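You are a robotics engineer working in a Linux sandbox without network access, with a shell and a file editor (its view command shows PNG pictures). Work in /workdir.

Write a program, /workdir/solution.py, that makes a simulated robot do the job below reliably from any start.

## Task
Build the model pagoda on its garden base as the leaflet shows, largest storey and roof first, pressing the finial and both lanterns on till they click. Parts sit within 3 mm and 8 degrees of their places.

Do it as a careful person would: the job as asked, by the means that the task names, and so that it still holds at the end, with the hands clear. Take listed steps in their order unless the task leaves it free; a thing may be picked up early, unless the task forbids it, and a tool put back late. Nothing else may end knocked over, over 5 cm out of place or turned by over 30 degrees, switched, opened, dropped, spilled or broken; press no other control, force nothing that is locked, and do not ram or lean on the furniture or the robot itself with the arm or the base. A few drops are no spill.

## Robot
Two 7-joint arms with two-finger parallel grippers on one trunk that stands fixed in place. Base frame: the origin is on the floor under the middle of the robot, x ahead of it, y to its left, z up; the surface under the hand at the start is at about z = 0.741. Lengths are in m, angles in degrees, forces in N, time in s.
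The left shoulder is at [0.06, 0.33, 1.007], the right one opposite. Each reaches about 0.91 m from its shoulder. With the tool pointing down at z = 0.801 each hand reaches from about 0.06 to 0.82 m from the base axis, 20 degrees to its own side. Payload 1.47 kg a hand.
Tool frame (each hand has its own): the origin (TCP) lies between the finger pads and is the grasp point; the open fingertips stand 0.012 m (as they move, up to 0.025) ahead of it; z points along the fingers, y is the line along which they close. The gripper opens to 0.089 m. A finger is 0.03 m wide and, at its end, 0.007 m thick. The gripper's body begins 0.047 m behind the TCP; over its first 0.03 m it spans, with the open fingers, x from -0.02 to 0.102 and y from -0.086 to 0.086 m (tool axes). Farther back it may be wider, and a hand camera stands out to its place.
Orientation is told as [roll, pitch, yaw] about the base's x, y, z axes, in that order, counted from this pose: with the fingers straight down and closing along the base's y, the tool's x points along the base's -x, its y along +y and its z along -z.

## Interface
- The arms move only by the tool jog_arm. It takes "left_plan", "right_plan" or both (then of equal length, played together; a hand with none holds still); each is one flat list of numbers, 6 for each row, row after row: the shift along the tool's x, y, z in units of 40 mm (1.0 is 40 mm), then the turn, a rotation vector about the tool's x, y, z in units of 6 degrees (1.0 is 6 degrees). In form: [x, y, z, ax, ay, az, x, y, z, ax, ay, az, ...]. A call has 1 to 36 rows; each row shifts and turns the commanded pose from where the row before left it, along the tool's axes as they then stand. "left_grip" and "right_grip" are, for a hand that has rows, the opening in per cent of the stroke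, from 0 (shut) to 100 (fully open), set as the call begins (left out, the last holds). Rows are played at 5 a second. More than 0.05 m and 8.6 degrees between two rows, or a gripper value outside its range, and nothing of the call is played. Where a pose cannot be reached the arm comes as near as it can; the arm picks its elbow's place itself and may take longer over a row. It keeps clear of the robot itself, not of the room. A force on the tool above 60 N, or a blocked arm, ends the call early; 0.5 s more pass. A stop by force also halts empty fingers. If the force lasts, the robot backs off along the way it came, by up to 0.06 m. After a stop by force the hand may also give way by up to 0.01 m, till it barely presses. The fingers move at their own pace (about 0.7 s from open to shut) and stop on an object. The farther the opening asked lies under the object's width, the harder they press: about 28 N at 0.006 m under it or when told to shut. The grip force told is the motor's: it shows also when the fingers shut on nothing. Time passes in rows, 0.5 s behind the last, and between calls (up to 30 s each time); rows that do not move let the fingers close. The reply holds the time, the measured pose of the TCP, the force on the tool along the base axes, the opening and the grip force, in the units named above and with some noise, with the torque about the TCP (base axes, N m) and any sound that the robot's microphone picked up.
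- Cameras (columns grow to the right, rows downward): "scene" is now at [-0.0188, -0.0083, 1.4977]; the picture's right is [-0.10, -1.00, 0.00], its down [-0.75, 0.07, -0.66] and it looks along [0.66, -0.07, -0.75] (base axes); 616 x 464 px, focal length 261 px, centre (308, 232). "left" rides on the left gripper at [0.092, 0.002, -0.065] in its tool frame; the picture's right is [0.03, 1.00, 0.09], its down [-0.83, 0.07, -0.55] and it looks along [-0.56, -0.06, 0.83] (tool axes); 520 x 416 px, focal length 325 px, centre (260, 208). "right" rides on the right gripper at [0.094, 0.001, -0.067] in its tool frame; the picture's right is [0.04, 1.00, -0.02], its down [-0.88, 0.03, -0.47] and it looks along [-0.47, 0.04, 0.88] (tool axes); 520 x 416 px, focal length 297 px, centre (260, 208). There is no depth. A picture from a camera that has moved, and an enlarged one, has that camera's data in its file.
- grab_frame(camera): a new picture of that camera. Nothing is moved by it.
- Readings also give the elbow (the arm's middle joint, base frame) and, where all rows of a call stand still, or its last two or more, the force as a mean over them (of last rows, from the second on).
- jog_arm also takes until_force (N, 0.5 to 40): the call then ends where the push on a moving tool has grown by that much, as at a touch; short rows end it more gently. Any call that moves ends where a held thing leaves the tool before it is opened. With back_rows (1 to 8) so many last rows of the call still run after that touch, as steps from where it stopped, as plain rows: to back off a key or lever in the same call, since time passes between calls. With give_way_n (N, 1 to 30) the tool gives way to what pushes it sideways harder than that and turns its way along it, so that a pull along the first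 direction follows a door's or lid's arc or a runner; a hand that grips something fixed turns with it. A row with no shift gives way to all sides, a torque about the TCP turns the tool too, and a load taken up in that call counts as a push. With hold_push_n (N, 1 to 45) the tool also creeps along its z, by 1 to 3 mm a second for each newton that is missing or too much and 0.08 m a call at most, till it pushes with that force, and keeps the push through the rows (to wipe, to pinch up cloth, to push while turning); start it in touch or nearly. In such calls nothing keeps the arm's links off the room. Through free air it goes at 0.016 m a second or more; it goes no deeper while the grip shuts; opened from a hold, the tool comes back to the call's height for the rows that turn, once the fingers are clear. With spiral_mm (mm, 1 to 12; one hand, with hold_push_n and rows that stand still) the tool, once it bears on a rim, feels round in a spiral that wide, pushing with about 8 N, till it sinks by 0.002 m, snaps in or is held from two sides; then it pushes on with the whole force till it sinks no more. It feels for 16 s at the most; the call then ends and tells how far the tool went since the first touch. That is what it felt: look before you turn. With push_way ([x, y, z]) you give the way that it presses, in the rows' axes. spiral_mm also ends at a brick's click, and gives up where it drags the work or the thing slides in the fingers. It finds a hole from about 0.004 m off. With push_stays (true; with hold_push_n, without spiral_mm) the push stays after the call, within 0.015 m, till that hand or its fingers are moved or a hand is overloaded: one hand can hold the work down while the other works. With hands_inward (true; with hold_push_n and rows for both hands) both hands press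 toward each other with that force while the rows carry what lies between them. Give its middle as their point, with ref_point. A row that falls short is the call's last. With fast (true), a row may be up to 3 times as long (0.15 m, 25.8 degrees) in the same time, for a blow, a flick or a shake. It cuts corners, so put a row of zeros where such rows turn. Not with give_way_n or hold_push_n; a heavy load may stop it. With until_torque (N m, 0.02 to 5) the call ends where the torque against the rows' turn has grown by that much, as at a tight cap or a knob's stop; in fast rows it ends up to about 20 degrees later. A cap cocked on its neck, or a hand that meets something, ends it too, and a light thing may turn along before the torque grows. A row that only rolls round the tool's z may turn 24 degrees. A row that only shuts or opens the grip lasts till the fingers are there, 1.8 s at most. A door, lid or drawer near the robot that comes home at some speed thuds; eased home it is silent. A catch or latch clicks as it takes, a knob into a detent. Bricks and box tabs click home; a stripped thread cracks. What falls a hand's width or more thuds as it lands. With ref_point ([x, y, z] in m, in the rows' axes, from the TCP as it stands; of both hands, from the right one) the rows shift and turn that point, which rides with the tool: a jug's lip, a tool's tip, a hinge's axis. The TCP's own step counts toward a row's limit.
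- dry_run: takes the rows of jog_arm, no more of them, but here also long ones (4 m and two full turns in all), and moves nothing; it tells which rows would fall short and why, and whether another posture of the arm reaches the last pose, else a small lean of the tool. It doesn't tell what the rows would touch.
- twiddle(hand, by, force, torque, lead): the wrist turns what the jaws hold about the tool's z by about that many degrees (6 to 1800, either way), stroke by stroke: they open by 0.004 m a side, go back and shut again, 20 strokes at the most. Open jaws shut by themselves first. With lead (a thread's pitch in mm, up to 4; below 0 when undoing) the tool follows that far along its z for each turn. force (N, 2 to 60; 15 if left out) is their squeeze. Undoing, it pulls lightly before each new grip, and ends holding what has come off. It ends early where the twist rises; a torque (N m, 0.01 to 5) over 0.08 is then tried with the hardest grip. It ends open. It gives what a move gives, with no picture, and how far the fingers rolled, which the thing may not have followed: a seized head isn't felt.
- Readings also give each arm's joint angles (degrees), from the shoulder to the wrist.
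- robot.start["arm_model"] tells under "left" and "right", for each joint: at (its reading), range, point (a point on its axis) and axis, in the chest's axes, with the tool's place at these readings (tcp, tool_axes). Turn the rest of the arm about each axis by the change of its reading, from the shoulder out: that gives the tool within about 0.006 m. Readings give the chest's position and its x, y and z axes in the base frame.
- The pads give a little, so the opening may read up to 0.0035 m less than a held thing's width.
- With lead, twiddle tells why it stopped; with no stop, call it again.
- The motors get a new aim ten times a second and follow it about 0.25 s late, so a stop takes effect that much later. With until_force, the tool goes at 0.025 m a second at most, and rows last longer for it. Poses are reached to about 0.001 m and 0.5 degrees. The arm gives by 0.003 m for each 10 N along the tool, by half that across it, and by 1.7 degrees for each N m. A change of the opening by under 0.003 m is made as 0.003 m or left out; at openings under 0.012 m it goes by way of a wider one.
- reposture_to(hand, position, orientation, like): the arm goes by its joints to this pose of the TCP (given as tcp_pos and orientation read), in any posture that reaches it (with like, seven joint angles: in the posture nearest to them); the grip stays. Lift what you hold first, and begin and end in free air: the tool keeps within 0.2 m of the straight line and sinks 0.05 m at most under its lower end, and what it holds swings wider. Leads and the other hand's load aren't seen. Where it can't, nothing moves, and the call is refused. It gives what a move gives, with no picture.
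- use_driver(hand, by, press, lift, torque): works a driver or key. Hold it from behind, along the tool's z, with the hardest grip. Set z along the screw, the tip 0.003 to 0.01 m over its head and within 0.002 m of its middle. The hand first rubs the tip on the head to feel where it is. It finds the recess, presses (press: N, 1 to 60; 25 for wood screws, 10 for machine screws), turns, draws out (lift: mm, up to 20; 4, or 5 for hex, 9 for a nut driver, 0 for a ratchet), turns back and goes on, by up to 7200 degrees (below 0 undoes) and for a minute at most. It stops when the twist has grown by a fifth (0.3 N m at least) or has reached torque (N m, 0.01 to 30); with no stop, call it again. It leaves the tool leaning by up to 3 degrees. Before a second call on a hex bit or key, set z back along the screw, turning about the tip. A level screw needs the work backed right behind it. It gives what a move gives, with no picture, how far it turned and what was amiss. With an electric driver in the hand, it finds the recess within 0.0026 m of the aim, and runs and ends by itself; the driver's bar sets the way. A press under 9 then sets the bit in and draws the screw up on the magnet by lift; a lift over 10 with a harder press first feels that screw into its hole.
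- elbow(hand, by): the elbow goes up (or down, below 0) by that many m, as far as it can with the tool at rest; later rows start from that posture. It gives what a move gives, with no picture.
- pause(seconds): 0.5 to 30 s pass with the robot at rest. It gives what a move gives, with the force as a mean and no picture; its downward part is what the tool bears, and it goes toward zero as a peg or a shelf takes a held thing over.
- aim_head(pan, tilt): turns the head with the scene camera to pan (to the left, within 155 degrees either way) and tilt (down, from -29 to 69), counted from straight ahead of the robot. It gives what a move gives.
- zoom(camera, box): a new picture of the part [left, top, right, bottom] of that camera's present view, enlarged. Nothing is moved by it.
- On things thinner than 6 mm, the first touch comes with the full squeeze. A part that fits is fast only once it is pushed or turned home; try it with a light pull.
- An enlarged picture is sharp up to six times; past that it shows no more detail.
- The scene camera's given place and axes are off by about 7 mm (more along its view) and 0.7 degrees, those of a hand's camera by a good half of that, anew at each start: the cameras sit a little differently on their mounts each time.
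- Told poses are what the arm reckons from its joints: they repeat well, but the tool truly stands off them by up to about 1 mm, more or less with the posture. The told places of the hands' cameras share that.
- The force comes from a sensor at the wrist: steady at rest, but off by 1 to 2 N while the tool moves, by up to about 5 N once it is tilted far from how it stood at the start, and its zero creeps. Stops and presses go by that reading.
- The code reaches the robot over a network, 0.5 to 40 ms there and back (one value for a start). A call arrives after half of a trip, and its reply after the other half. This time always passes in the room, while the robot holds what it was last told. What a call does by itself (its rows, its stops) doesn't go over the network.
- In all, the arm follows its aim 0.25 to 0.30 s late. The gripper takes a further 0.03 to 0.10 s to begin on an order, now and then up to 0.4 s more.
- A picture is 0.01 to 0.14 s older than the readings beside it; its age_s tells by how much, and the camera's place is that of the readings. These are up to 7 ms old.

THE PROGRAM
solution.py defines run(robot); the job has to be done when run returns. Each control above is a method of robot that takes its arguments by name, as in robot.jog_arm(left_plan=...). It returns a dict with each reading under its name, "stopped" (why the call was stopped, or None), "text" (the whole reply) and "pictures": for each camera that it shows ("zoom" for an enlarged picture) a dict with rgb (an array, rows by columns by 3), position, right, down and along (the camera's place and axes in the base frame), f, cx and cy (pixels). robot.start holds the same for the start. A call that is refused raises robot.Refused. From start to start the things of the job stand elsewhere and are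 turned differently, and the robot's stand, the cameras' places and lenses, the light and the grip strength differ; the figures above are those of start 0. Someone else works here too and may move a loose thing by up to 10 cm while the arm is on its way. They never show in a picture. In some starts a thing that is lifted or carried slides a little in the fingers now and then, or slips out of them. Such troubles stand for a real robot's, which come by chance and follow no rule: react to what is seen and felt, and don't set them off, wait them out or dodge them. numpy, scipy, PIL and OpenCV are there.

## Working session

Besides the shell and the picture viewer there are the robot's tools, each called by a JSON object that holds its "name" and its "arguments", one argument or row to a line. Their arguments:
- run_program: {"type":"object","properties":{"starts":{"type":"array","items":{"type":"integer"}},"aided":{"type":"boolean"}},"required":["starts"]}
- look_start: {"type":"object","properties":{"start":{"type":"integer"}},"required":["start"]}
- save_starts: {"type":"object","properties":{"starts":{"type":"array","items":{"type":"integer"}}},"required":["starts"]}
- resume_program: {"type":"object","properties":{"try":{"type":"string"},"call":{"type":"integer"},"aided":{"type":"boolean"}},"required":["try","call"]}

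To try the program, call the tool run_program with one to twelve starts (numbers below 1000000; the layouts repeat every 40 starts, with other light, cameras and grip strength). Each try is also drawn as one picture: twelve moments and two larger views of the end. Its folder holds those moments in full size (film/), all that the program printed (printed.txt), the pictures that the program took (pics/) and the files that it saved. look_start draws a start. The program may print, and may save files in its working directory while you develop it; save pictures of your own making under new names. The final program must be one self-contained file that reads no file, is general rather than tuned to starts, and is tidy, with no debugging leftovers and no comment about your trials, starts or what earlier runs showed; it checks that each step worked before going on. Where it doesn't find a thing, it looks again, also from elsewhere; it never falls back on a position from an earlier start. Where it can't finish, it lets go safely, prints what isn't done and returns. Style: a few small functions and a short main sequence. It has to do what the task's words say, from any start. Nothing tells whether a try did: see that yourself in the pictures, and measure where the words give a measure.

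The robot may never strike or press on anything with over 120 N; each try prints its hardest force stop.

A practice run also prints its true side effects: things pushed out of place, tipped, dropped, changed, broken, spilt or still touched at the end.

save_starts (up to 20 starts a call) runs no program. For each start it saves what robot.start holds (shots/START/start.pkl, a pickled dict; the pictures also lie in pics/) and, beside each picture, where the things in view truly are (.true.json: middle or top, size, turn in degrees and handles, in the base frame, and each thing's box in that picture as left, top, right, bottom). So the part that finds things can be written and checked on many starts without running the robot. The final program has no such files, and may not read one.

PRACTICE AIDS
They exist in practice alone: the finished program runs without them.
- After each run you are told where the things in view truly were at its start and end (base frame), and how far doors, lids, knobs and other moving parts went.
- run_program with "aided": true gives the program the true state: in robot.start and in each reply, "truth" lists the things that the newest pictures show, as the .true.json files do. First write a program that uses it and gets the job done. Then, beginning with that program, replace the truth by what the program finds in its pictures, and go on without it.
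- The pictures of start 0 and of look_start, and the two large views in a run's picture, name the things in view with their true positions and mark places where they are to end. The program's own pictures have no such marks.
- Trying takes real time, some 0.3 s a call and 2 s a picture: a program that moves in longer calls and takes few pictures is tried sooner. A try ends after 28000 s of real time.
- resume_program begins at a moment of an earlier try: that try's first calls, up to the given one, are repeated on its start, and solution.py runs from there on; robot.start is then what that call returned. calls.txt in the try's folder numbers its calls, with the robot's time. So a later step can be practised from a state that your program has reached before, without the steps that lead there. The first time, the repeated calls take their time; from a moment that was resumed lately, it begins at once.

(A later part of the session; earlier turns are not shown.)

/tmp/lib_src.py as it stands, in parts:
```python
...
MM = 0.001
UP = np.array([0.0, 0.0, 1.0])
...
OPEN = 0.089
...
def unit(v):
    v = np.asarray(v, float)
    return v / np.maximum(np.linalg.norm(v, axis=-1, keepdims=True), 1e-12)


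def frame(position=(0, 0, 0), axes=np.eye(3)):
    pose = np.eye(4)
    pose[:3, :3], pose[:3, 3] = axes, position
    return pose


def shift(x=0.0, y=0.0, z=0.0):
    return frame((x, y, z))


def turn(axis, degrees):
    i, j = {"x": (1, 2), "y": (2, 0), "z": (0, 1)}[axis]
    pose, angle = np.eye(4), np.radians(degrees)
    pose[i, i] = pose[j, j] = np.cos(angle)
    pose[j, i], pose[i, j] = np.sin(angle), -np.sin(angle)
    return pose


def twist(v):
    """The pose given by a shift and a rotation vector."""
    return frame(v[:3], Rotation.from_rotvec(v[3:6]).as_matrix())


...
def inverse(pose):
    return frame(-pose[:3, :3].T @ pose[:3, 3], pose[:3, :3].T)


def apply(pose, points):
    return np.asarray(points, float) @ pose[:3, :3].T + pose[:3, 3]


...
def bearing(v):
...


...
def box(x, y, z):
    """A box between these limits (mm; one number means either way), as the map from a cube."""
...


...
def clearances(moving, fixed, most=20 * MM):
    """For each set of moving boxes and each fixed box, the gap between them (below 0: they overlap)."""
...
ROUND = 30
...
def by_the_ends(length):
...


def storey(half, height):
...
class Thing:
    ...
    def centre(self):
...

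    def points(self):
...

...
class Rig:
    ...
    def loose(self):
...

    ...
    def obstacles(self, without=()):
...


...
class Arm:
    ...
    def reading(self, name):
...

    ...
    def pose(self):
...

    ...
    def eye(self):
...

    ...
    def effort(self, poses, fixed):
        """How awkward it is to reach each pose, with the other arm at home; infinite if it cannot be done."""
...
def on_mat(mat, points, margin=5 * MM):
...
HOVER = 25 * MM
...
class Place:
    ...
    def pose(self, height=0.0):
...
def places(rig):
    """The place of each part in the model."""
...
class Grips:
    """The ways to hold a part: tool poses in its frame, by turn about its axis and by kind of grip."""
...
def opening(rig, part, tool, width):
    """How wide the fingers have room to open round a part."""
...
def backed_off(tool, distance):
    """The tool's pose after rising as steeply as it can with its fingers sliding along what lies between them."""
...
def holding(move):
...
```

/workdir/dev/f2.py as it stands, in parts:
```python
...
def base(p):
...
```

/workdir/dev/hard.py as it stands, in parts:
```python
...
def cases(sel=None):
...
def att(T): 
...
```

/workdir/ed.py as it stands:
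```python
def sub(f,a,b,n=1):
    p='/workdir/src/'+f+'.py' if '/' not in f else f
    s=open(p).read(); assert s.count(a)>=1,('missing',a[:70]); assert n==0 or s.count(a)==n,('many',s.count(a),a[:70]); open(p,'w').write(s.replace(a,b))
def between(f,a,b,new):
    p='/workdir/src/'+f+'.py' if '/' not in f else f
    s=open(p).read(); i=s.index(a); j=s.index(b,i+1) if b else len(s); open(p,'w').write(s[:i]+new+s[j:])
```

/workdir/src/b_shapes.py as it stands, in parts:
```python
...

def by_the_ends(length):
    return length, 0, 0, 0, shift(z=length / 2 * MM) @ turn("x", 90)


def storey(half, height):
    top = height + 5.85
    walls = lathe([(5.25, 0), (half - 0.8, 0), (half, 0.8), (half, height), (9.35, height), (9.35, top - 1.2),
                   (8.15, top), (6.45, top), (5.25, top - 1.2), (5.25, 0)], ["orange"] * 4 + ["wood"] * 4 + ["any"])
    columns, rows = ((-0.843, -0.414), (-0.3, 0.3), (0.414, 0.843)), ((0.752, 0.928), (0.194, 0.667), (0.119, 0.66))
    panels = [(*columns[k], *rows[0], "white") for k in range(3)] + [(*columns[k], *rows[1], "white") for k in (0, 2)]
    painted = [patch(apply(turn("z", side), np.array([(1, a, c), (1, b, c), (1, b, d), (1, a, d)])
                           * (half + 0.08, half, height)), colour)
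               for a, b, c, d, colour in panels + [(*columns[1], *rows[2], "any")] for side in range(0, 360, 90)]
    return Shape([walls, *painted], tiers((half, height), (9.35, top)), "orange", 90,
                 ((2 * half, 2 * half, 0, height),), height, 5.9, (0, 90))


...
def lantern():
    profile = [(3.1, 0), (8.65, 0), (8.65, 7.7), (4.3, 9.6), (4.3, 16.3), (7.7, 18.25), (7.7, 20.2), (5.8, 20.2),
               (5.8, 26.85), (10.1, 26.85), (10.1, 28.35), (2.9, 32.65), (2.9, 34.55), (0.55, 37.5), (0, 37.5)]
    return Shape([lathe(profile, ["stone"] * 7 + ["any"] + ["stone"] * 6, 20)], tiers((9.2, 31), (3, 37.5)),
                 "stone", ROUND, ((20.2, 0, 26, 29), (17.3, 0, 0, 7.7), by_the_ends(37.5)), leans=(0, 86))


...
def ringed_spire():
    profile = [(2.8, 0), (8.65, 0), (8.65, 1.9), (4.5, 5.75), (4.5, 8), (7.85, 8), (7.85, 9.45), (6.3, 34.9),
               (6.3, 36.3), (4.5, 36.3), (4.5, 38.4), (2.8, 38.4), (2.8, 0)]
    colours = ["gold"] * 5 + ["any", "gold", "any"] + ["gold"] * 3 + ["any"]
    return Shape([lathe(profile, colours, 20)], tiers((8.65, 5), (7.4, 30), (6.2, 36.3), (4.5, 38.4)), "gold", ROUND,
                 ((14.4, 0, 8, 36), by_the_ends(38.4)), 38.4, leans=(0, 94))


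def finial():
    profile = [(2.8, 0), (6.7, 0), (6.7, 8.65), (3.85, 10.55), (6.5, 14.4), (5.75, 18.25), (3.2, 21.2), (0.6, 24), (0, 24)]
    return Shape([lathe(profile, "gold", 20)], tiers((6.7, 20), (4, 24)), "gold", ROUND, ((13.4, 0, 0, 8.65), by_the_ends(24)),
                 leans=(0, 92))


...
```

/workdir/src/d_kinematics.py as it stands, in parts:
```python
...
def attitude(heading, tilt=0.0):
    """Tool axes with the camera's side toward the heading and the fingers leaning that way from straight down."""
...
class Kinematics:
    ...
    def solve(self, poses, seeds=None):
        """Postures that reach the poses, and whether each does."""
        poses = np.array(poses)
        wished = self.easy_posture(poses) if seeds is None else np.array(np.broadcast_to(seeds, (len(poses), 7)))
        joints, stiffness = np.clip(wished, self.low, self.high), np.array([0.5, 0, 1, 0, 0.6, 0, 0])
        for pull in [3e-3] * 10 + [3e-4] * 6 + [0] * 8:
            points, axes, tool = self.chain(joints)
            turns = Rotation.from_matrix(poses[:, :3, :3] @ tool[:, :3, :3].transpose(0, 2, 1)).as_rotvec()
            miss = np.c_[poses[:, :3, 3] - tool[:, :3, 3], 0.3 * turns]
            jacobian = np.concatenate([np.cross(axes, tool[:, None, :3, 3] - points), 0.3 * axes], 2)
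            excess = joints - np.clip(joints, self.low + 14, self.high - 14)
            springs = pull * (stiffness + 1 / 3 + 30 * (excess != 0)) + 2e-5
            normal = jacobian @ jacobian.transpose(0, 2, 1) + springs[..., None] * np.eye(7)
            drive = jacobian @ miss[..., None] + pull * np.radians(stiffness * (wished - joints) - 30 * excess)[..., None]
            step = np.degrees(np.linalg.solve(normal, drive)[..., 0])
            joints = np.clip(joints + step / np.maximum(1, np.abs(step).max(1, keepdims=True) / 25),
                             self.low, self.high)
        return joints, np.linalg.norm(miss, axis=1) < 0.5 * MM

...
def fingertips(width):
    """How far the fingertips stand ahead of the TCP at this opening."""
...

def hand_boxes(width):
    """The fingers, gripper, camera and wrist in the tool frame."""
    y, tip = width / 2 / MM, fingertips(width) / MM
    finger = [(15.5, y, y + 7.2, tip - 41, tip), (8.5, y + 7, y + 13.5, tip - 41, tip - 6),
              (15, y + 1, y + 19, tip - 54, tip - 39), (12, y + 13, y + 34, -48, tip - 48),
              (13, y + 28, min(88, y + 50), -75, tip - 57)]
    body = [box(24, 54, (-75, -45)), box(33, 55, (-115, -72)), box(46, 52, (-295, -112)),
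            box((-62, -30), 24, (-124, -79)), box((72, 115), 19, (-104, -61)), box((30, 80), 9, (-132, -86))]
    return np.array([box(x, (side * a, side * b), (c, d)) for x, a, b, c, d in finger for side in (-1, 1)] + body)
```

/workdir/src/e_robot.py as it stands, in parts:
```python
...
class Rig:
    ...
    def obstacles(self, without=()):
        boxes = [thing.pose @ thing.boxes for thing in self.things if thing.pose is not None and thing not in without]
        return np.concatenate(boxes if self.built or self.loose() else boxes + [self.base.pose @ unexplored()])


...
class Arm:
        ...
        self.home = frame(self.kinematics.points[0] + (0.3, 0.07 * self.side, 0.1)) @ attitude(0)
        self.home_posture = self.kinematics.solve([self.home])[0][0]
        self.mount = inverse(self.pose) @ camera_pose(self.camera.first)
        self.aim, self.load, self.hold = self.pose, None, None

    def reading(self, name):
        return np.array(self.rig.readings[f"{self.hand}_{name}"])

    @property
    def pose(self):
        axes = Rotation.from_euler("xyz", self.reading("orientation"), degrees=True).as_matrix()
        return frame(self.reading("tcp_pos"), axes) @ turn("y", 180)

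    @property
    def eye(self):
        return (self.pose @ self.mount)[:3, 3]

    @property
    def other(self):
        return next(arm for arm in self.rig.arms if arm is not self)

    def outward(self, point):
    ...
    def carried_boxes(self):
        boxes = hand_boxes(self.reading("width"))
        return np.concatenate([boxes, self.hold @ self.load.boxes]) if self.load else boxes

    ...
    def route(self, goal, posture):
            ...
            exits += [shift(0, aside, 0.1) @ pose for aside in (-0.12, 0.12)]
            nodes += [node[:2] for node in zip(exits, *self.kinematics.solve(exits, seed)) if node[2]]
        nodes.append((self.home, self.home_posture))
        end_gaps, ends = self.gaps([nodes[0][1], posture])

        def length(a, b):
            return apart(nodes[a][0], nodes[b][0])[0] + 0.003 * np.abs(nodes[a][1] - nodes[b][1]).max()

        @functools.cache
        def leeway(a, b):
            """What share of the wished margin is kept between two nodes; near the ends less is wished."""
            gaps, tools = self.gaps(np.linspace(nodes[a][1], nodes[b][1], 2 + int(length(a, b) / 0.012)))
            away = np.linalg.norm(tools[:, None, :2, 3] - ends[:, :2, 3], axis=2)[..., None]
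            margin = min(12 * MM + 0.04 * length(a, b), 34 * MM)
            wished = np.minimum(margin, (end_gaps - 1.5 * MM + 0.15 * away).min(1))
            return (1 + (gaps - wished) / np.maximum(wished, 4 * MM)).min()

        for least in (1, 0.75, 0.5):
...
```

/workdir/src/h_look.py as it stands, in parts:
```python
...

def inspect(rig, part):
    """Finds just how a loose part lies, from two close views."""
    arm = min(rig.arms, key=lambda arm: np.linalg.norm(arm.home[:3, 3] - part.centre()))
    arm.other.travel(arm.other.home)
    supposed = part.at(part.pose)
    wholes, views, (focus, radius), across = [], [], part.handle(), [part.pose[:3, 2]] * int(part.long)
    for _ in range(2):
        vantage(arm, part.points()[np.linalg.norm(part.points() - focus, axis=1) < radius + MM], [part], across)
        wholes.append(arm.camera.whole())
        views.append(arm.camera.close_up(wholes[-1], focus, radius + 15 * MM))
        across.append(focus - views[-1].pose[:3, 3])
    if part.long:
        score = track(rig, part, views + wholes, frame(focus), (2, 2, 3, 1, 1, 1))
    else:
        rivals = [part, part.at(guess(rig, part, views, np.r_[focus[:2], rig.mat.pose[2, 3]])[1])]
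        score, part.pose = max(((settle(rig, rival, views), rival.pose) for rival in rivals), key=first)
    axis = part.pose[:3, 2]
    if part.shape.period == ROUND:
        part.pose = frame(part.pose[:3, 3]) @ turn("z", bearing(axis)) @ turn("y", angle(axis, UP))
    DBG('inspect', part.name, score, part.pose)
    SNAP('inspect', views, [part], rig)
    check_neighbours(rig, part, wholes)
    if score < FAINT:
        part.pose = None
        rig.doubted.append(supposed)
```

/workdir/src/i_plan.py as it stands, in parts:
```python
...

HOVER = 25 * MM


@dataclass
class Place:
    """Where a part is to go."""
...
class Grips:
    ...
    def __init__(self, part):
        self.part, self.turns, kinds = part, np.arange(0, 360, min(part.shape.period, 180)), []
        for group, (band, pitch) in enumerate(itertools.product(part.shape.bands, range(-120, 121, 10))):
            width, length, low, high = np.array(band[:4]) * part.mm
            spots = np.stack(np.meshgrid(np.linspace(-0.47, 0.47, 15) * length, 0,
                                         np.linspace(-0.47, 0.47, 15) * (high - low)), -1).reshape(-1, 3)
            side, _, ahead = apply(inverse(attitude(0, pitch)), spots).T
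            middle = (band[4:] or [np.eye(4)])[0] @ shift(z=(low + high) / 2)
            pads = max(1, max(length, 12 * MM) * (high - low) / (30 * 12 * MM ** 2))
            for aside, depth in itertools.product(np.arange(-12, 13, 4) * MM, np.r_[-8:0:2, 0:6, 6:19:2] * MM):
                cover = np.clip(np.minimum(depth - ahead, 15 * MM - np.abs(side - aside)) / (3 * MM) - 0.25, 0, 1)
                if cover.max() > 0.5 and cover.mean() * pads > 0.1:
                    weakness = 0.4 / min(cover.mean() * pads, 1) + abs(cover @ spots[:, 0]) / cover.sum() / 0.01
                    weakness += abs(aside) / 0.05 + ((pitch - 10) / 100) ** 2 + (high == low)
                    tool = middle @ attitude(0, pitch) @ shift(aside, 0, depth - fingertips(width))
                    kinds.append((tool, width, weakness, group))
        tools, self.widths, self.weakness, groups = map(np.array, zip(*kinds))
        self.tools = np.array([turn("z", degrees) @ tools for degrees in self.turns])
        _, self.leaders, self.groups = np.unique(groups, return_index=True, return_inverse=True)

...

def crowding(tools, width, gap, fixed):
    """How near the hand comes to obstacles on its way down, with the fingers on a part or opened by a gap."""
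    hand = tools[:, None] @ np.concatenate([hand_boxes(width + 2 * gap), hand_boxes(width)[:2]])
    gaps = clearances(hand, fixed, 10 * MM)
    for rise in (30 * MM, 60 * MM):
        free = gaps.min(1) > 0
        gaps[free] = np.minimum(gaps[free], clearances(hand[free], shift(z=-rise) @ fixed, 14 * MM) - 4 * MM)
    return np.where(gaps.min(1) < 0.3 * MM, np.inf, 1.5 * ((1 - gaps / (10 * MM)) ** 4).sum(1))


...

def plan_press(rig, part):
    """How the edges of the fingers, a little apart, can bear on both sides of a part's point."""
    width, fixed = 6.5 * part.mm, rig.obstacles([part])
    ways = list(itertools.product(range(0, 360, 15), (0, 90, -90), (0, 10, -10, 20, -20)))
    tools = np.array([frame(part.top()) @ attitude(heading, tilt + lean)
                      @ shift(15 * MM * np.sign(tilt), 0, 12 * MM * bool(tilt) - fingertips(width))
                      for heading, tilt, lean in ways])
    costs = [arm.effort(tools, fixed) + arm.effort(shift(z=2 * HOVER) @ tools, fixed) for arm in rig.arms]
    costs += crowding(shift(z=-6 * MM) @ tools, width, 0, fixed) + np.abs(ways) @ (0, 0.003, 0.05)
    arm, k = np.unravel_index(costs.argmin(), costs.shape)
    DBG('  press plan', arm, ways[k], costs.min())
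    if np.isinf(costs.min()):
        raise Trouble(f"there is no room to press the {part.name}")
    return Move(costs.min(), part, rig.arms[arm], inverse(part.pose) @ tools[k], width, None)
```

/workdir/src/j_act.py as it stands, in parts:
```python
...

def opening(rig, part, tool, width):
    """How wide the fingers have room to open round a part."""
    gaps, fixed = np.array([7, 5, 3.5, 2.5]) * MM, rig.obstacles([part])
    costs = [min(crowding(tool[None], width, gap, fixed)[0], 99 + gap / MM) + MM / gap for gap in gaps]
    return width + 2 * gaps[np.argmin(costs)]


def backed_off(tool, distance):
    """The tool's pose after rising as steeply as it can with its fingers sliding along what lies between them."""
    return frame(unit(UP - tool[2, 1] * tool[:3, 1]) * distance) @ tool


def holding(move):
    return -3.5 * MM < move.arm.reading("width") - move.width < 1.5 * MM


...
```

```bash
cd /workdir && python3 - <<'E'
from ed import *
sub('d_kinematics','excess = joints - np.clip(joints, self.low + 14, self.high - 14)','excess = (joints - np.clip(joints, self.low + 14, self.high - 14)) * np.eye(7)[6]')
sub('i_plan','def plan_press(rig, part):','''def shoves(rig, part):
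    """Directions in which a part can slide, and how much room it gains at each further step along them."""
    ways = np.array([(rig.mat.pose @ turn("z", degrees))[:3, 0] for degrees in range(0, 360, 15)])
    spots, fixed = part.centre() + ways[:, None] * np.arange(15)[:, None] * STRIDE, rig.obstacles([part])
    body = np.array([frame(spot - part.centre()) @ part.pose @ part.boxes for spot in spots.reshape(-1, 3)])
    tall = fixed[:, 2, 3] + np.abs(fixed[:, 2, :3]).sum(1) > part.centre()[2] - 4 * MM
    gaps = clearances(body, fixed[tall]).reshape(*spots.shape[:2], -1)
    free = np.logical_and.accumulate((gaps > np.minimum(gaps[:, :1], 4 * MM) - 1.5 * MM).all(2), 1)
    spots[..., 2] = rig.mat.pose[2, 3] - 7 * MM * ~on_mat(rig.mat, spots, 0)
    posts = np.array([frame(spot) @ box(1, 1, (5, 60)) for spot in spots.reshape(-1, 3)])[:, None]
    near = 1 - clearances(posts, rig.obstacles([part, rig.mat])[2:], 0.12) / 0.12
    cramped = (near ** 3).sum(1).reshape(free.shape) + 0.2 * ~on_mat(rig.mat, spots, 0) + 9 * ~on_mat(rig.mat, spots, -0.07)
    return ways, np.where(free, cramped[:, :1] - cramped, -np.inf)


def plan_nudge(rig, part):
    """How the shut fingers can shove a part that cannot be gripped to where it has more room."""
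    arm, fixed, hand = nearer_arm(rig, part), rig.obstacles([part]), hand_boxes(0)
    tools = np.array([attitude(heading, tilt) @ turn("x", roll) for heading in range(0, 360, 15)
                      for tilt in range(-30, 76, 15) for roll in range(-45, 46, 15)])
    corners = np.array([apply(tool, np.array([(x, y, 0) for x in (-15, 15) for y in (-7, 7)]) * MM + UP * fingertips(0))
                        for tool in tools])
    weights = np.exp(-corners[..., 2:] / (4 * MM))
    tools[:, :2, 3] = part.centre()[:2] - ((corners * weights).sum(1) / weights.sum(1))[:, :2]
    tools[:, 2, 3] = part.centre()[2] - 3.5 * MM - corners[..., 2].min(1)
    costs = arm.effort(tools, fixed[:1])
    tools, costs, moves = tools[np.isfinite(costs)], costs[np.isfinite(costs)], []
    fixed = fixed[clearances((part.pose @ box(350, 350, 350))[None, None], fixed)[0] < 0]
    for way, gains in zip(*shoves(rig, part)):
        if gains.max() < 0.05:
            continue
        back = ((part.centre() - part.points()) @ way).max() + np.arange(2, 25, 2) * MM
        clear = np.array([clearances(frame(-way * b) @ tools[:, None] @ hand, part.pose @ part.boxes, 2 * MM).min(1) > MM for b in back])
        starts = np.array([frame(-way * b) @ tool for b, tool in zip(back[clear.argmax(0)], tools)])
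        room = np.where(clear.any(0), 8 * MM, 0)
        for k, gain in enumerate(gains[np.isfinite(gains)]):
            alive = room > 1.5 * MM
            room[alive] = np.minimum(room[alive], clearances(frame(way * k * STRIDE) @ starts[alive, None] @ hand, fixed, 8 * MM).min(1))
            worth = np.where(room > 1.5 * MM, gain / (1 + costs + 4 * MM / np.maximum(room, MM)), 0)
            moves += [(worth[j], starts[j], way * k * STRIDE, room[j], gain) for j in np.argsort(-worth)[:5] if worth[j] > 0]
    return arm, sorted(moves, key=first, reverse=True)


def plan_press(rig, part):''')
sub('i_plan','HOVER = 25 * MM\n','HOVER = 25 * MM\nSTRIDE = 7 * MM\n')
sub('h_look','''def inspect(rig, part):''','''def nearer_arm(rig, part):
    return min(rig.arms, key=lambda arm: np.linalg.norm(arm.home[:3, 3] - part.centre()))


def inspect(rig, part):''')
sub('h_look','''    arm = min(rig.arms, key=lambda arm: np.linalg.norm(arm.home[:3, 3] - part.centre()))
    arm.other''','''    arm = nearer_arm(rig, part)
    arm.other''')
E
cat > dev/h4.py <<'E'
from hard import *
for rig,part in cases(sys.argv[1:]):
  place=places(rig)[part]
  for it in range(4):
    g=Grips(part); c=(g.costs(rig,part.pose,2*HOVER)+g.weakness).min()
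    print('  at',(apply(inverse(rig.base.pose),part.centre())*1e3).round(),'grip %.1f'%c)
    if c<5: break
    t=time.time(); arm,M=plan_nudge(rig,part); fixed=rig.obstacles([part])
    if not M: print('  none'); break
    e=arm.effort([m[1] for m in M],fixed)+arm.effort([frame(m[2])@m[1] for m in M],fixed); n=len(M); M=[m for m,x in zip(M,e) if np.isfinite(x)]
    for m in M[:1]: print('   w%.2f %s push %.0f by %.0f room %.1f gain %.2f'%(m[0],att(m[1]),bearing(m[2])-bearing(rig.base.pose[:3,0]),np.linalg.norm(m[2])*1e3,m[3]*1e3,m[4]),n,len(M),'%.0fs'%(time.time()-t),flush=True)
    if not M: break
    was=on_mat(rig.mat,part.centre(),-5*MM); part.pose=frame(M[0][2])@part.pose
    if not on_mat(rig.mat,part.centre(),0): part.pose=shift(z=rig.mat.pose[2,3]-.007-part.points()[:,2].min())@part.pose
E
cd dev; (python3 h4.py 0 1 2 3 4 > /tmp/a.txt 2>&1 & python3 h4.py 5 6 7 8 9 >/tmp/b.txt 2>&1; wait); cat /tmp/a.txt /tmp/b.txt
```

```text
== 0 029_start0/s015 right lantern centre [  70. -382.    9.] axis -112 86 pillar [  35. -387.]
  at [  70. -382.    9.] grip inf
   w0.01 dir75 lean30 cam75/30 push 90 by 7 room 2.7 gain 0.03 2 2 0s
  at [  70. -375.    9.] grip inf
  none
== 1 029_start6/s015 right lantern centre [  96. -318.    2.] axis -92 86 pillar [  12. -388.]
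  at [  96. -318.    2.] grip inf
   w0.11 dir-45 lean47 cam60/-15 push 90 by 98 room 3.1 gain 0.26 70 42 1s
  at [  96. -220.    3.] grip 4.5
== 2 029_start11/s019 right lantern centre [  77. -386.    6.] axis -158 69 pillar [  36. -375.]
  at [  77. -386.    6.] grip inf
   w0.05 dir-75 lean47 cam180/-15 push -60 by 14 room 1.8 gain 0.19 45 41 2s
  at [  84. -398.    7.] grip inf
   w0.09 dir84 lean33 cam150/15 push -105 by 35 room 1.8 gain 0.36 32 15 1s
  at [  75. -432.    7.] grip 0.9
== 3 029_start13/s015 right lantern centre [  70. -347.    7.] axis -179 68 pillar [  36. -379.]
  at [  70. -347.    7.] grip inf
   w0.46 dir-84 lean52 cam-45/45 push 105 by 84 room 3.2 gain 1.19 276 276 1s
  at [  48. -266.    7.] grip 1.0
== 4 029_start8/s030 stair centre [  -1. -395.    6.] axis -158 0 pillar [  36. -389.]
  at [  -1. -395.    6.] grip inf
   w0.47 dir15 lean30 cam-75/0 push 90 by 98 room 2.8 gain 1.16 234 230 2s
  at [  -1. -297.    6.] grip 1.2
== 5 029_start4/s105 finial centre [  64. -376.    8.] axis 94 92 pillar [-0.  1.]
  at [  64. -376.    8.] grip inf
   w0.02 dir-0 lean30 cam-90/0 push -60 by 7 room 3.1 gain 0.04 20 20 1s
  at [  68. -382.    8.] grip 2.9
== 6 029_start12/s113 finial centre [  99. -399.   -0.] axis 99 92 pillar [0. 0.]
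  at [  99. -399.   -0.] grip inf
  none
== 7 7:right lantern right lantern centre [  89. -325.    1.] axis 117 86 pillar [   9. -375.]
  at [  89. -325.    1.] grip inf
  none
== 8 18:right lantern right lantern centre [  95. -395.    2.] axis -82 86 pillar [  39. -370.]
  at [  95. -395.    2.] grip inf
   w0.03 dir-75 lean47 cam-150/15 push -90 by 14 room 3.5 gain 0.08 5 5 0s
  at [  95. -409.    3.] grip inf
   w0.01 dir-75 lean47 cam-150/15 push -90 by 7 room 1.9 gain 0.03 1 1 0s
  at [  95. -416.    3.] grip inf
  none
== 9 9:stair stair centre [  23. -437.    0.] axis -86 7 pillar [  36. -387.]
  at [  23. -437.    0.] grip inf
  none
```

```bash
cd /workdir/dev && cat > h5.py <<'E'
from hard import *
for rig,part in cases(sys.argv[1:]):
    ways,G=shoves(rig,part)
    print(' '.join('%d:%d/%.2f'%(k*15,np.isfinite(g).sum(),g.max()) for k,g in enumerate(G) if np.isfinite(g).sum()>1))
E
python3 h5.py 0 5 6 7 8 9
```

```text
== 0 029_start0/s015 right lantern centre [  70. -382.    9.] axis -112 86 pillar [  35. -387.]
0:3/0.00 15:3/0.00 30:3/0.00 45:4/0.04 60:6/0.14 75:10/0.43 90:15/1.16 270:9/0.00 285:10/0.00 300:6/0.04 315:4/0.00 330:3/0.00 345:3/0.00
== 5 029_start4/s105 finial centre [  64. -376.    8.] axis 94 92 pillar [-0.  1.]
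0:5/0.07 15:5/0.07 30:6/0.06 45:7/0.09 60:10/0.07 75:15/0.29 90:15/0.82 105:2/0.00 270:15/0.43 285:15/0.08 300:10/0.07 315:7/0.09 330:6/0.06 345:5/0.07
== 6 029_start12/s113 finial centre [  99. -399.   -0.] axis 99 92 pillar [0. 0.]
90:15/0.20 105:8/0.13 120:4/0.08 135:3/0.08 150:3/0.09 165:3/0.09 180:2/0.06 195:3/0.09 210:3/0.09 225:3/0.08 240:4/0.08 255:15/0.53 270:15/0.14
== 7 7:right lantern right lantern centre [  89. -325.    1.] axis 117 86 pillar [   9. -375.]
90:15/0.05 270:15/0.00
== 8 18:right lantern right lantern centre [  95. -395.    2.] axis -82 86 pillar [  39. -370.]
90:15/0.20 105:2/0.00 120:2/0.00 240:2/0.01 255:2/0.03 270:15/0.52
== 9 9:stair stair centre [  23. -437.    0.] axis -86 7 pillar [  36. -387.]
180:15/0.89 195:15/1.35 210:15/1.56 225:15/1.47 240:15/1.30 255:14/1.30 270:14/1.13
```

```bash
cd /workdir && python3 - <<'E'
from ed import *
between('b_shapes','def by_the_ends(length):','def storey(','''def by_the_ends(profile):
    """The grips of a round part between its foot and its top, straight or somewhat askew."""
    bands, points = [], np.array([(0, side * r, z) for r, z in profile for side in (-1, 1)])
    for way, skew in itertools.product((-90, 90), (-24, -12, 0, 12, 24)):
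        middle = shift(z=points[:, 2].max() / 2 * MM) @ turn("x", way + skew)
        across = apply(inverse(middle), points * MM)[:, 1]
        bands.append((round(np.ptp(across) / MM, 1), 0, 0, 0, middle @ shift(y=(across.min() + across.max()) / 2)))
    return bands


''')
sub('b_shapes','by_the_ends(37.5))','*by_the_ends(profile))')
sub('b_shapes','by_the_ends(38.4))','*by_the_ends(profile))')
sub('b_shapes','by_the_ends(24))','*by_the_ends(profile))')
sub('i_plan','''        for group, (band, pitch) in enumerate(itertools.product(part.shape.bands, range(-120, 121, 10))):
''','''        for group, (band, pitch) in enumerate(itertools.product(part.shape.bands, range(-120, 121, 10))):
            if band[2] == band[3] and abs(pitch) > ROUND / 2:
                continue
''')
sub('i_plan','+ ((pitch - 10) / 100) ** 2 + (high == low)','+ ((pitch - 10) / 100) ** 2 + (high == low) * (1 + 2 * abs(middle[2, 2]))')
between('i_plan','def shoves(rig, part):','def plan_press(','''def shoves(rig, part):
    """Level directions, each with the room that the part gains at each stride that it can slide along it."""
    fixed, floor = rig.obstacles([part]), rig.mat.pose[2, 3]
    tops = fixed[:, 2, 3] + np.abs(fixed[:, 2, :3]).sum(1)
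    for degrees in range(0, 360, 15):
        way = (rig.mat.pose @ turn("z", degrees))[:3, 0]
        strides = np.array([frame(way * k * STRIDE) for k in range(15)])[:, None]
        gaps = clearances(strides @ part.pose @ part.boxes, fixed, 0.12)
        free = (gaps > np.minimum(gaps[0], 4 * MM) - 1.5 * MM)[:, tops > part.centre()[2] - 4 * MM].all(1)
        spots = part.centre() + strides[:, 0, :3, 3]
        free &= on_mat(rig.mat, spots + 0.09 * rig.mat.pose[:3, 0] * (way[0] < -0.1), -0.08)
        near = np.clip(1 - gaps / np.clip(2 * (tops - floor), 0.02, 0.12), 0, 1)[:, tops > floor + MM]
        cramped = (near ** 2).sum(1) + 0.2 * ~on_mat(rig.mat, spots, 0)
        yield way, (cramped[0] - cramped)[np.logical_and.accumulate(free)]


def pokes(arm, point):
    """Many poses within the arm's reach that have the point inside the tips of the shut fingers, with their costs."""
    draws = np.random.default_rng(0).uniform((0, -35, -45, -14, -6, 1), (360, 75, 45, 14, 6, 8), (8000, 6))
    tools = np.array([frame(point) @ attitude(heading, tilt) @ turn("x", roll) @ shift(x * MM, y * MM, z * MM - fingertips(0))
                      for heading, tilt, roll, x, y, z in draws])
    costs = arm.effort(tools, arm.rig.obstacles()) + 1 / np.minimum((15, 7) - np.abs(draws[:, 3:5]), 4).min(1) + 1 / draws[:, 5]
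    return tools[np.isfinite(costs)], costs[np.isfinite(costs)]


def plan_nudge(rig, part):
    """How the shut fingers can shove a part that cannot be gripped to where it has more room."""
    arm, fixed, hand, moves = nearer_arm(rig, part), rig.obstacles([part]), hand_boxes(0), []
    tools, costs = pokes(arm, part.centre())
    for way, gains in shoves(rig, part):
        if gains.max(initial=0) < 0.05:
            continue
        starts = frame(way * ((part.points() - part.centre()) @ way).min()) @ tools
        room = clearances(starts[:, None] @ hand, fixed, 6 * MM).min(1)
        touching = room > MM
        while touching.any():
            starts[touching] = frame(-way * 2 * MM) @ starts[touching]
            touching[touching] = clearances(starts[touching, None] @ hand, part.pose @ part.boxes, 2 * MM).min(1) < MM
        for k, gain in enumerate(gains):
            alive = room > MM
            room[alive] = np.minimum(room[alive], clearances(frame(way * k * STRIDE) @ starts[alive, None] @ hand, fixed, 6 * MM).min(1))
            worth = np.where(room > MM, gain / (1 + costs + 4 * MM / np.maximum(room, MM)), 0)
            moves += [(worth[j], starts[j], way * k * STRIDE, room[j], gain) for j in np.argsort(-worth)[:5] if worth[j] > 0]
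    return arm, sorted(moves, key=first, reverse=True)


''')
E
cd dev; (python3 h4.py 0 1 2 3 4 > /tmp/a.txt 2>&1 & python3 h4.py 5 6 7 8 9 >/tmp/b.txt 2>&1; wait); cat /tmp/a.txt /tmp/b.txt
```

```text
== 0 029_start0/s015 right lantern centre [  70. -382.    9.] axis -112 86 pillar [  35. -387.]
  at [  70. -382.    9.] grip inf
   w0.14 dir-65 lean42 cam-152/2 push -75 by 49 room 3.1 gain 0.56 89 84 4s
  at [  83. -430.    3.] grip 2.8
== 1 029_start6/s015 right lantern centre [  96. -318.    2.] axis -92 86 pillar [  12. -388.]
  at [  96. -318.    2.] grip inf
   w0.09 dir-48 lean36 cam98/-31 push 90 by 70 room 3.7 gain 0.31 70 56 1s
  at [  96. -248.    3.] grip 4.5
== 2 029_start11/s019 right lantern centre [  77. -386.    6.] axis -158 69 pillar [  36. -375.]
  at [  77. -386.    6.] grip inf
   w0.25 dir-69 lean39 cam-150/8 push -90 by 42 room 2.6 gain 0.96 69 64 4s
  at [  77. -428.    7.] grip 1.2
== 3 029_start13/s015 right lantern centre [  70. -347.    7.] axis -179 68 pillar [  36. -379.]
  at [  70. -347.    7.] grip inf
   w0.39 dir-103 lean39 cam-84/38 push 90 by 98 room 2.0 gain 1.64 74 74 2s
  at [  70. -249.    7.] grip 0.9
== 4 029_start8/s030 stair centre [  -1. -395.    6.] axis -158 0 pillar [  36. -389.]
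  at [  -1. -395.    6.] grip inf
   w0.40 dir-6 lean40 cam80/4 push 90 by 98 room 2.3 gain 1.53 291 285 4s
  at [  -1. -297.    6.] grip 1.2
== 5 029_start4/s105 finial centre [  64. -376.    8.] axis 94 92 pillar [-0.  1.]
  at [  64. -376.    8.] grip 3.4
== 6 029_start12/s113 finial centre [  99. -399.   -0.] axis 99 92 pillar [0. 0.]
  at [  99. -399.   -0.] grip inf
   w0.03 dir-8 lean13 cam83/-0 push 90 by 98 room 1.8 gain 0.14 12 12 1s
  at [  99. -301.   -0.] grip inf
  none
== 7 7:right lantern right lantern centre [  89. -325.    1.] axis 117 86 pillar [   9. -375.]
  at [  89. -325.    1.] grip inf
   w0.04 dir-73 lean37 cam-72/37 push 90 by 21 room 2.6 gain 0.13 25 9 1s
  at [  89. -304.    2.] grip inf
  none
== 8 18:right lantern right lantern centre [  95. -395.    2.] axis -82 86 pillar [  39. -370.]
  at [  95. -395.    2.] grip inf
   w0.02 dir55 lean26 cam-55/-9 push 90 by 21 room 2.8 gain 0.06 5 5 2s
  at [  95. -374.    3.] grip inf
   w0.01 dir62 lean46 cam62/46 push 90 by 21 room 1.1 gain 0.09 9 9 2s
  at [  95. -353.    3.] grip inf
   w0.07 dir-76 lean46 cam-153/13 push 90 by 49 room 1.8 gain 0.39 13 7 2s
  at [  95. -304.    3.] grip inf
  none
== 9 9:stair stair centre [  23. -437.    0.] axis -86 7 pillar [  36. -387.]
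  at [  23. -437.    0.] grip inf
  none
```

```bash
cd /workdir/dev && cat > h6.py <<'E'
from hard import *
HB=['pad','pad','back','back','k1','k1','k2','k2','k3','k3','body','b2','b3','conn','cam','brk']
for a in sys.argv[1:]:
  k,dy=a.split(':')
  for rig,part in cases([k]):
    part.pose=frame(rig.base.pose[:3,1]*float(dy)*MM)@part.pose
    names=np.array([t.name+str(k) for t in rig.things if t.pose is not None and t is not part for k,b in enumerate(t.boxes)])
    fixed=rig.obstacles([part]); g=Grips(part); best=[]
    for w in set(g.widths):
        T=(part.pose@g.tools[:,g.widths==w]).reshape(-1,4,4); H=np.concatenate([hand_boxes(w+.005),hand_boxes(w)[:2]])
        own=clearances(T[:,None]@hand_boxes(w+.004),part.pose@part.boxes,MM).min(1)
        G=clearances(T[:,None]@H,fixed,5*MM)
        for j in np.argsort(-G.min(1))[:30]: best.append((G[j].min(),T[j],w,own[j]))
    best.sort(key=lambda b:-b[0]); e=rig.arms[1].effort([b[1] for b in best],fixed); seen=set(); n=0
    for b,x in zip(best,e):
        if att(b[1]) in seen: continue
        seen.add(att(b[1])); n+=1
        if n>7: break
        G=clearances((b[1]@hand_boxes(b[2]+.005))[:,None],fixed); idx=np.dstack(np.unravel_index(np.argsort(G,axis=None),G.shape))[0][:4]
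        print('  w%.1f %s e%.1f own %.1f'%(b[2]*1e3,att(b[1]),x,b[3]*1e3),*['%s-%s %.1f'%(HB[i],names[j],G[i,j]*1e3) for i,j in idx])
E
(python3 h6.py 6:0 6:98 9:0 > /tmp/a.txt 2>&1 & python3 h6.py 7:21 7:90 8:91 >/tmp/b.txt 2>&1; wait); cat /tmp/a.txt /tmp/b.txt
```

```text
== 6 029_start12/s113 finial centre [  99. -399.   -0.] axis 99 92 pillar [0. 0.]
  w25.2 dir92 lean10 cam-178/-0 e0.6 own 1.0 pad-desk2 -1.9 conn-desk2 -1.3 pad-mat0 -0.8 pad-mat0 -0.6
  w25.2 dir-88 lean14 cam-178/-0 e0.7 own 1.0 pad-mat0 -2.5 pad-desk2 -1.3 pad-desk0 -1.2 pad-desk2 -0.3
  w24.2 dir-8 lean10 cam-178/-10 e0.6 own 1.0 pad-desk2 -3.1 pad-mat0 -2.9 pad-desk0 -0.9 pad-desk0 0.2
  w24.2 dir-88 lean2 cam-178/-0 e0.6 own 1.0 pad-desk2 -3.3 pad-mat0 -2.4 conn-desk2 0.9 pad-desk2 1.1
  w25.2 dir-14 lean51 cam1/50 e0.0 own 0.9 pad-desk2 -3.8 pad-desk0 -0.7 pad-desk2 -0.5 body-holder0 1.0
  w25.2 dir-51 lean17 cam-175/-10 e0.6 own 1.0 pad-desk0 -4.5 pad-desk2 -4.2 pad-desk2 -3.2 pad-mat0 0.2
  w24.2 dir1 lean50 cam4/50 e0.1 own 1.0 pad-desk2 -4.5 k1-holder0 -1.1 pad-desk2 -0.1 pad-desk0 1.5
== 6 029_start12/s113 finial centre [  99. -399.   -0.] axis 99 92 pillar [0. 0.]
  w24.2 dir1 lean60 cam5/60 e0.0 own 1.0 pad-desk2 0.1 pad-desk0 1.5 k3-holder0 2.4 pad-desk0 2.6
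  w25.2 dir-13 lean61 cam5/60 e0.0 own 0.9 pad-desk0 -0.7 pad-desk2 0.9 conn-mat0 1.9 pad-desk2 4.1
  w25.2 dir92 lean10 cam-178/-0 e0.6 own 1.0 pad-desk2 -1.9 conn-desk2 -1.3 pad-mat0 -0.8 pad-mat0 -0.6
  w25.2 dir-88 lean14 cam-178/-0 e0.7 own 1.0 pad-mat0 -2.5 pad-desk2 -1.3 pad-desk0 -1.2 pad-desk2 -0.3
  w24.2 dir-8 lean10 cam-178/-10 e0.6 own 1.0 pad-desk2 -3.1 pad-mat0 -2.9 pad-desk0 -0.9 pad-desk0 0.2
  w24.2 dir-88 lean2 cam-178/-0 e0.7 own 1.0 pad-desk2 -3.3 pad-mat0 -2.4 conn-desk2 0.9 pad-desk2 1.1
  w24.2 dir1 lean50 cam4/50 e0.0 own 1.0 pad-desk2 -3.6 pad-desk0 -1.6 pad-desk0 -0.5 pad-desk2 0.8
== 9 9:stair stair centre [  23. -437.    0.] axis -86 7 pillar [  36. -387.]
  w28.7 dir139 lean24 cam155/23 e0.8 own 1.0 back-holder0 -0.0 pad-desk0 0.9 pad-finial0 1.4 pad-mat0 1.7
  w28.7 dir143 lean34 cam156/33 einf own 1.0 pad-finial0 -0.1 pad-desk0 1.4 back-holder0 1.8 pad-mat0 2.7
  w21.0 dir93 lean7 cam-118/-6 einf own 1.0 pad-desk0 -0.6 conn-pillar0 1.1 pad-finial0 1.5 pad-desk0 1.5
  w28.7 dir129 lean15 cam154/13 e0.7 own 1.0 pad-finial0 -1.5 body-pillar0 -1.0 b2-pillar0 0.2 back-holder0 0.5
  w28.7 dir-20 lean37 cam-32/36 e0.0 own 1.0 back-holder0 -1.8 pad-mat0 -1.2 k2-pillar0 0.9 pad-desk0 1.1
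  w28.7 dir-22 lean47 cam-34/46 e0.0 own 1.0 back-holder0 -2.1 pad-mat0 -0.7 conn-storey 31 1.3 pad-desk0 1.3
  w21.0 dir75 lean16 cam-118/-16 e0.1 own 1.0 pad-desk0 -2.5 pad-finial0 -2.0 pad-desk0 -0.4 pad-mat0 2.8
== 7 7:right lantern right lantern centre [  89. -325.    1.] axis 117 86 pillar [   9. -375.]
  w19.6 dir-69 lean36 cam-67/36 e0.3 own 1.0 pad-mat0 -2.1 k3-desk2 -0.4 back-desk2 -0.1 pad-desk2 1.0
  w19.6 dir-69 lean46 cam-67/46 e0.4 own 1.0 pad-mat0 -2.3 back-desk2 1.6 k3-desk2 1.8 pad-desk2 3.0
  w19.6 dir-68 lean56 cam-66/56 e0.5 own 1.0 pad-mat0 -2.4 k3-desk2 1.0 body-left lantern1 1.3 back-desk2 1.9
  w19.6 dir-69 lean36 cam113/-36 e0.2 own 1.0 cam-stair0 -3.5 pad-mat0 -2.1 k3-desk2 -0.4 back-desk2 -0.1
  w19.6 dir-70 lean26 cam-67/26 e0.2 own 1.0 pad-mat0 -3.5 k3-desk2 -3.4 back-desk2 -1.5 pad-desk2 -1.0
  w19.6 dir-70 lean26 cam113/-26 e0.2 own 1.0 pad-mat0 -3.5 k3-desk2 -3.4 back-desk2 -1.5 pad-desk2 -1.0
  w37.4 dir-122 lean13 cam-159/11 e0.6 own 1.0 pad-mat0 -4.4 conn-desk2 -3.0 back-mat0 0.2 pad-desk0 0.9
== 7 7:right lantern right lantern centre [  89. -325.    1.] axis 117 86 pillar [   9. -375.]
  w36.8 dir-3 lean60 cam15/59 einf own -0.0 pad-desk0 -0.3 body-left lantern0 1.0 pad-mat0 1.1 body-left lantern1 3.3
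  w36.8 dir-5 lean50 cam11/49 e0.0 own -0.0 pad-desk0 -0.3 body-left lantern0 2.3 body-left lantern1 3.3 pad-mat0 3.5
  w36.3 dir124 lean4 cam-158/1 e0.6 own 1.0 pad-mat0 -0.1 pad-desk2 0.7 pad-mat0 1.7 pad-desk0 3.1
  w37.4 dir10 lean49 cam14/49 e0.0 own 0.7 k1-left lantern0 -1.7 pad-desk2 1.0 pad-desk0 2.5 pad-mat0 2.7
  w19.6 dir-69 lean36 cam-67/36 e0.3 own 1.0 pad-mat0 -2.1 k3-desk2 -0.4 back-desk2 -0.1 pad-desk2 1.0
  w19.6 dir-69 lean36 cam113/-36 e0.2 own 1.0 pad-mat0 -2.1 k3-desk2 -0.4 back-desk2 -0.1 pad-desk2 1.0
  w19.6 dir-69 lean46 cam-67/46 e0.4 own 1.0 pad-mat0 -2.3 back-desk2 1.6 k3-desk2 1.8 k1-left lantern0 2.0
== 8 18:right lantern right lantern centre [  95. -395.    2.] axis -82 86 pillar [  39. -370.]
  w39.9 dir-5 lean53 cam14/51 e0.1 own 0.6 pad-desk0 0.1 k3-pillar0 0.5 pad-desk2 0.5 k3-left lantern0 6.1
  w39.9 dir-3 lean63 cam19/61 einf own 0.6 k3-pillar0 -1.4 body-stair0 -0.9 pad-desk0 0.1 conn-mat0 0.5
  w39.9 dir96 lean8 cam-167/-1 einf own 0.9 pad-mat0 -2.1 pad-desk2 -1.1 b3-pillar0 -1.0 b3-pillar1 -0.9
  w38.8 dir-63 lean4 cam-167/-1 einf own 1.0 pad-mat0 -2.4 pad-desk2 -2.0 pad-mat0 2.0 pad-desk2 3.0
  w39.9 dir-74 lean16 cam-167/-1 einf own 0.9 pad-desk2 -2.7 pad-desk2 -2.7 pad-mat0 -1.7 pad-desk0 -1.6
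  w38.8 dir3 lean21 cam-166/-21 e0.7 own 1.0 pad-desk2 -3.0 pad-mat0 -2.2 pad-desk0 -0.4 pad-desk2 2.0
  w38.8 dir6 lean31 cam-165/-31 e0.6 own 1.0 pad-mat0 -3.2 pad-desk0 -2.7 pad-desk2 -1.1 k3-pillar0 -0.6
```

```bash
cd /workdir && python3 - <<'E'
from ed import *
between('b_shapes','def by_the_ends(profile):','def storey(','')
sub('b_shapes','(17.3, 0, 0, 7.7), *by_the_ends(profile))','(17.3, 0, 0, 7.7))')
sub('b_shapes','((14.4, 0, 8, 36), *by_the_ends(profile))','((14.4, 0, 8, 36),)')
sub('b_shapes','''((13.4, 0, 0, 8.65), *by_the_ends(profile)),
                 leans=(0, 92))''','((13.4, 0, 0, 8.65),), leans=(0, 92))')
sub('i_plan','''            if band[2] == band[3] and abs(pitch) > ROUND / 2:
                continue
''','')
sub('i_plan',' + (high == low) * (1 + 2 * abs(middle[2, 2]))','')
sub('d_kinematics','def hand_boxes(width):','@functools.cache\ndef hand_boxes(width):')
sub('e_robot','hand_boxes(self.reading("width"))','hand_boxes(self.width)',2)
sub('e_robot','''    @property
    def eye(self):''','''    @property
    def width(self):
        return float(self.reading("width"))

    @property
    def eye(self):''')
sub('j_act','arm.reading("width")','arm.width',0)
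sub('e_robot','''        boxes = [thing.pose @ thing.boxes for thing in self.things if thing.pose is not None and thing not in without]
''','''        """Boxes round the known things; the pillar, which topples at a touch, gets a wider berth while it is loose."""
        boxes = [thing.pose @ thing.boxes * ((1.6, 1.6, 1, 1) if thing.long and thing not in self.built else 1)
                 for thing in self.things if thing.pose is not None and thing not in without]
''')
between('j_act','def backed_off(','def holding(','')
between('j_act','def opening(','def holding(','''def opening(rig, part, tool, width):
    """How wide the fingers have room to open round a part."""
    gaps = np.array([2, 2.5, 3.5, 5, 7]) * MM
    costs = crowding(np.array([tool] * len(gaps)), width, gaps, rig.obstacles([part])) + MM / gaps
    return width + 2 * gaps[costs.argmin()]


''')
between('i_plan','def crowding(','@dataclass\nclass Move','''def backed_off(tools, distance):
    """Tool poses after rising so far, at first with the fingers sliding along what lies between them."""
    slide, tools = unit(UP - tools[..., 2:3, 1] * tools[..., :3, 1]), tools.copy()
    tools[..., :3, 3] += UP * distance + (slide - UP) * min(distance, 15 * MM)
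    return tools


def gaps_on_the_way(tools, widths, gap, fixed):
    """How near each obstacle is to the hand on its way down to each pose, with the fingers on a part or opened by a gap."""
    hands = np.array([np.concatenate([hand_boxes(round(width + 2 * more, 4)), hand_boxes(round(width, 4))[:2]])
                      for width, more, _ in np.broadcast(widths, gap, tools[:, 0, 0])]).reshape(-1, 18, 4, 4)
    gaps = np.full((len(tools), len(fixed)), 10 * MM)
    for rise, spare in np.array([(0, 0), (12, 0), (30, 4), (60, 4)]) * MM:
        free = gaps.min(1) > -2 * MM
        moving = backed_off(tools[free], rise)[:, None] @ hands[free]
        gaps[free] = np.minimum(gaps[free], clearances(moving, fixed, 10 * MM + spare) - spare)
    return gaps


def crowding(tools, widths, gap, fixed):
    gaps = gaps_on_the_way(tools, widths, gap, fixed)
    return np.where(gaps.min(1) < 0.3 * MM, np.inf, 1.5 * ((1 - gaps / (10 * MM)) ** 4).sum(1))


''')
sub('i_plan','def shoves(rig, part):','''def random_tools(point, count):
    """Tool poses of all sorts that have the point just inside the tips of the shut fingers."""
    draws = RANDOM.uniform((0, -35, -45, -14, -5.5, 1.5), (360, 75, 45, 14, 5.5, 8), (count, 6))
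    return np.array([frame(point) @ attitude(heading, tilt) @ turn("x", roll) @ frame(np.array(inside) * MM - UP * fingertips(0))
                     for heading, tilt, roll, *inside in draws])


def pinched(part, tools):
    """Centres tool poses on a part. Tells its widths between the pads, and how far askew the pads' touches lie."""
    points = np.linspace(*part.points()[part.mesh.edges.T], 16).reshape(-1, 3)
    points = points[np.unique(np.round(points / (1.3 * MM)), axis=0, return_index=True)[1]]
    widths, skews = np.zeros(len(tools)), np.full(len(tools), np.inf)
    for k, tool in enumerate(tools):
        x, y, z = apply(inverse(tool), points).T
        inset = np.minimum(15 * MM - np.abs(x), fingertips(min(np.ptp(y), OPEN)) - z)
        low, high = y[inset > -MM].min(initial=0), y[inset > -MM].max(initial=0)
        a, b = ((x + 1j * z)[(inset > 1.8 * MM) & (np.abs(y - end) < 0.3 * MM)] for end in (low, high))
        if len(a) and len(b) and MM < high - low < 0.07:
            tools[k], widths[k] = tool @ shift(y=(low + high) / 2), high - low
            skews[k] = np.abs(a[:, None] - b).min() / widths[k]
    return widths, skews


def best_pinch(arm, part, fixed):
    """The cost, tool pose and width of any pinch that will do to lift a part out of a tight spot, found by trial."""
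    tools = random_tools(part.centre(), 8000)
    for spread in (2, 1.4, 1, 0.6, 0.3, 0):
        widths, skews = pinched(part, tools)
        tools, widths, skews = (values[skews < 0.3] for values in (tools, widths, skews))
        room = gaps_on_the_way(tools, widths, 2 * MM, fixed).min(1)
        costs = arm.effort(tools, fixed) + 4 * skews + np.interp(room / MM, (-50, 1, 4), (102, 1, 0))
        best = np.argsort(costs)[:60]
        if not spread:
            return costs[best[0]] if room[best[0]] > 0.3 * MM else np.inf, tools[best[0]], widths[best[0]], room[best[0]], skews[best[0]]
        tip = shift(z=20 * MM)
        tools = np.array([tool @ tip @ twist(RANDOM.normal(size=6) * np.repeat([MM, 0.05], 3) * spread * bool(k)) @ inverse(tip)
                          for tool in tools[best] for k in range(25)])


def shoves(rig, part):''')
sub('i_plan','STRIDE = 7 * MM\n','STRIDE = 7 * MM\nRANDOM = np.random.default_rng(0)\n')
E
cat > dev/h7.py <<'E'
from hard import *
for a in sys.argv[1:]:
  k,dy=(a+':0').split(':')[:2]
  for rig,part in cases([k]):
    part.pose=frame(rig.base.pose[:3,1]*float(dy)*MM)@part.pose
    for without in ([part],[p for p in rig.loose() if not p.long]):
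        t=time.time(); c,T,w,room,sk=best_pinch(rig.arms[1],part,rig.obstacles(without))
        print('  dy',dy,'c%.1f w%.1f room %.1f skew %.2f'%(c,w*1e3,room*1e3,sk),att(T),'%.0fs'%(time.time()-t),flush=True)
        if c<9: break
E
cd dev; (python3 h7.py 0 1 2 3 4 5 9 > /tmp/a.txt 2>&1 & python3 h7.py 6 6:98 7 7:90 8 8:91 >/tmp/b.txt 2>&1; wait); cat /tmp/a.txt /tmp/b.txt
```

```text
== 0 029_start0/s015 right lantern centre [  70. -382.    9.] axis -112 86 pillar [  35. -387.]
  dy 0 c1.8 w34.1 room 1.0 skew 0.02 dir-112 lean20 cam-177/9 3s
== 1 029_start6/s015 right lantern centre [  96. -318.    2.] axis -92 86 pillar [  12. -388.]
  dy 0 c0.8 w37.4 room 2.3 skew 0.06 dir-5 lean47 cam4/47 3s
== 2 029_start11/s019 right lantern centre [  77. -386.    6.] axis -158 69 pillar [  36. -375.]
  dy 0 cinf w19.7 room 0.2 skew 0.03 dir110 lean28 cam-164/2 3s
  dy 0 c2.2 w19.7 room 0.7 skew 0.03 dir102 lean27 cam-163/-2 3s
== 3 029_start13/s015 right lantern centre [  70. -347.    7.] axis -179 68 pillar [  36. -379.]
  dy 0 c0.8 w19.6 room 3.8 skew 0.02 dir-100 lean17 cam-176/4 3s
== 4 029_start8/s030 stair centre [  -1. -395.    6.] axis -158 0 pillar [  36. -389.]
  dy 0 c0.7 w31.1 room 3.2 skew 0.01 dir11 lean25 cam-174/-25 2s
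== 5 029_start4/s105 finial centre [  64. -376.    8.] axis 94 92 pillar [-0.  1.]
  dy 0 c0.0 w25.3 room 4.0 skew 0.00 dir10 lean19 cam21/18 3s
== 9 9:stair stair centre [  23. -437.    0.] axis -86 7 pillar [  36. -387.]
  dy 0 c1.1 w29.0 room 1.2 skew 0.04 dir-15 lean46 cam-36/44 2s
== 6 029_start12/s113 finial centre [  99. -399.   -0.] axis 99 92 pillar [0. 0.]
  dy 0 c1.2 w25.1 room 1.1 skew 0.04 dir-8 lean52 cam-16/52 3s
== 6 029_start12/s113 finial centre [  99. -399.   -0.] axis 99 92 pillar [0. 0.]
  dy 98 c0.4 w25.2 room 3.1 skew 0.03 dir-15 lean61 cam-10/61 3s
== 7 7:right lantern right lantern centre [  89. -325.    1.] axis 117 86 pillar [   9. -375.]
  dy 0 c1.0 w19.7 room 1.2 skew 0.01 dir-36 lean48 cam-40/48 3s
== 7 7:right lantern right lantern centre [  89. -325.    1.] axis 117 86 pillar [   9. -375.]
  dy 90 c0.0 w33.0 room 4.4 skew 0.00 dir-4 lean47 cam-7/47 3s
== 8 18:right lantern right lantern centre [  95. -395.    2.] axis -82 86 pillar [  39. -370.]
  dy 0 cinf w20.9 room -4.2 skew 0.00 dir70 lean34 cam-60/-24 3s
  dy 0 cinf w20.9 room -3.2 skew 0.10 dir76 lean35 cam-54/-24 3s
== 8 18:right lantern right lantern centre [  95. -395.    2.] axis -82 86 pillar [  39. -370.]
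  dy 91 c2.3 w35.2 room 0.4 skew 0.01 dir-16 lean52 cam-23/52 3s
```

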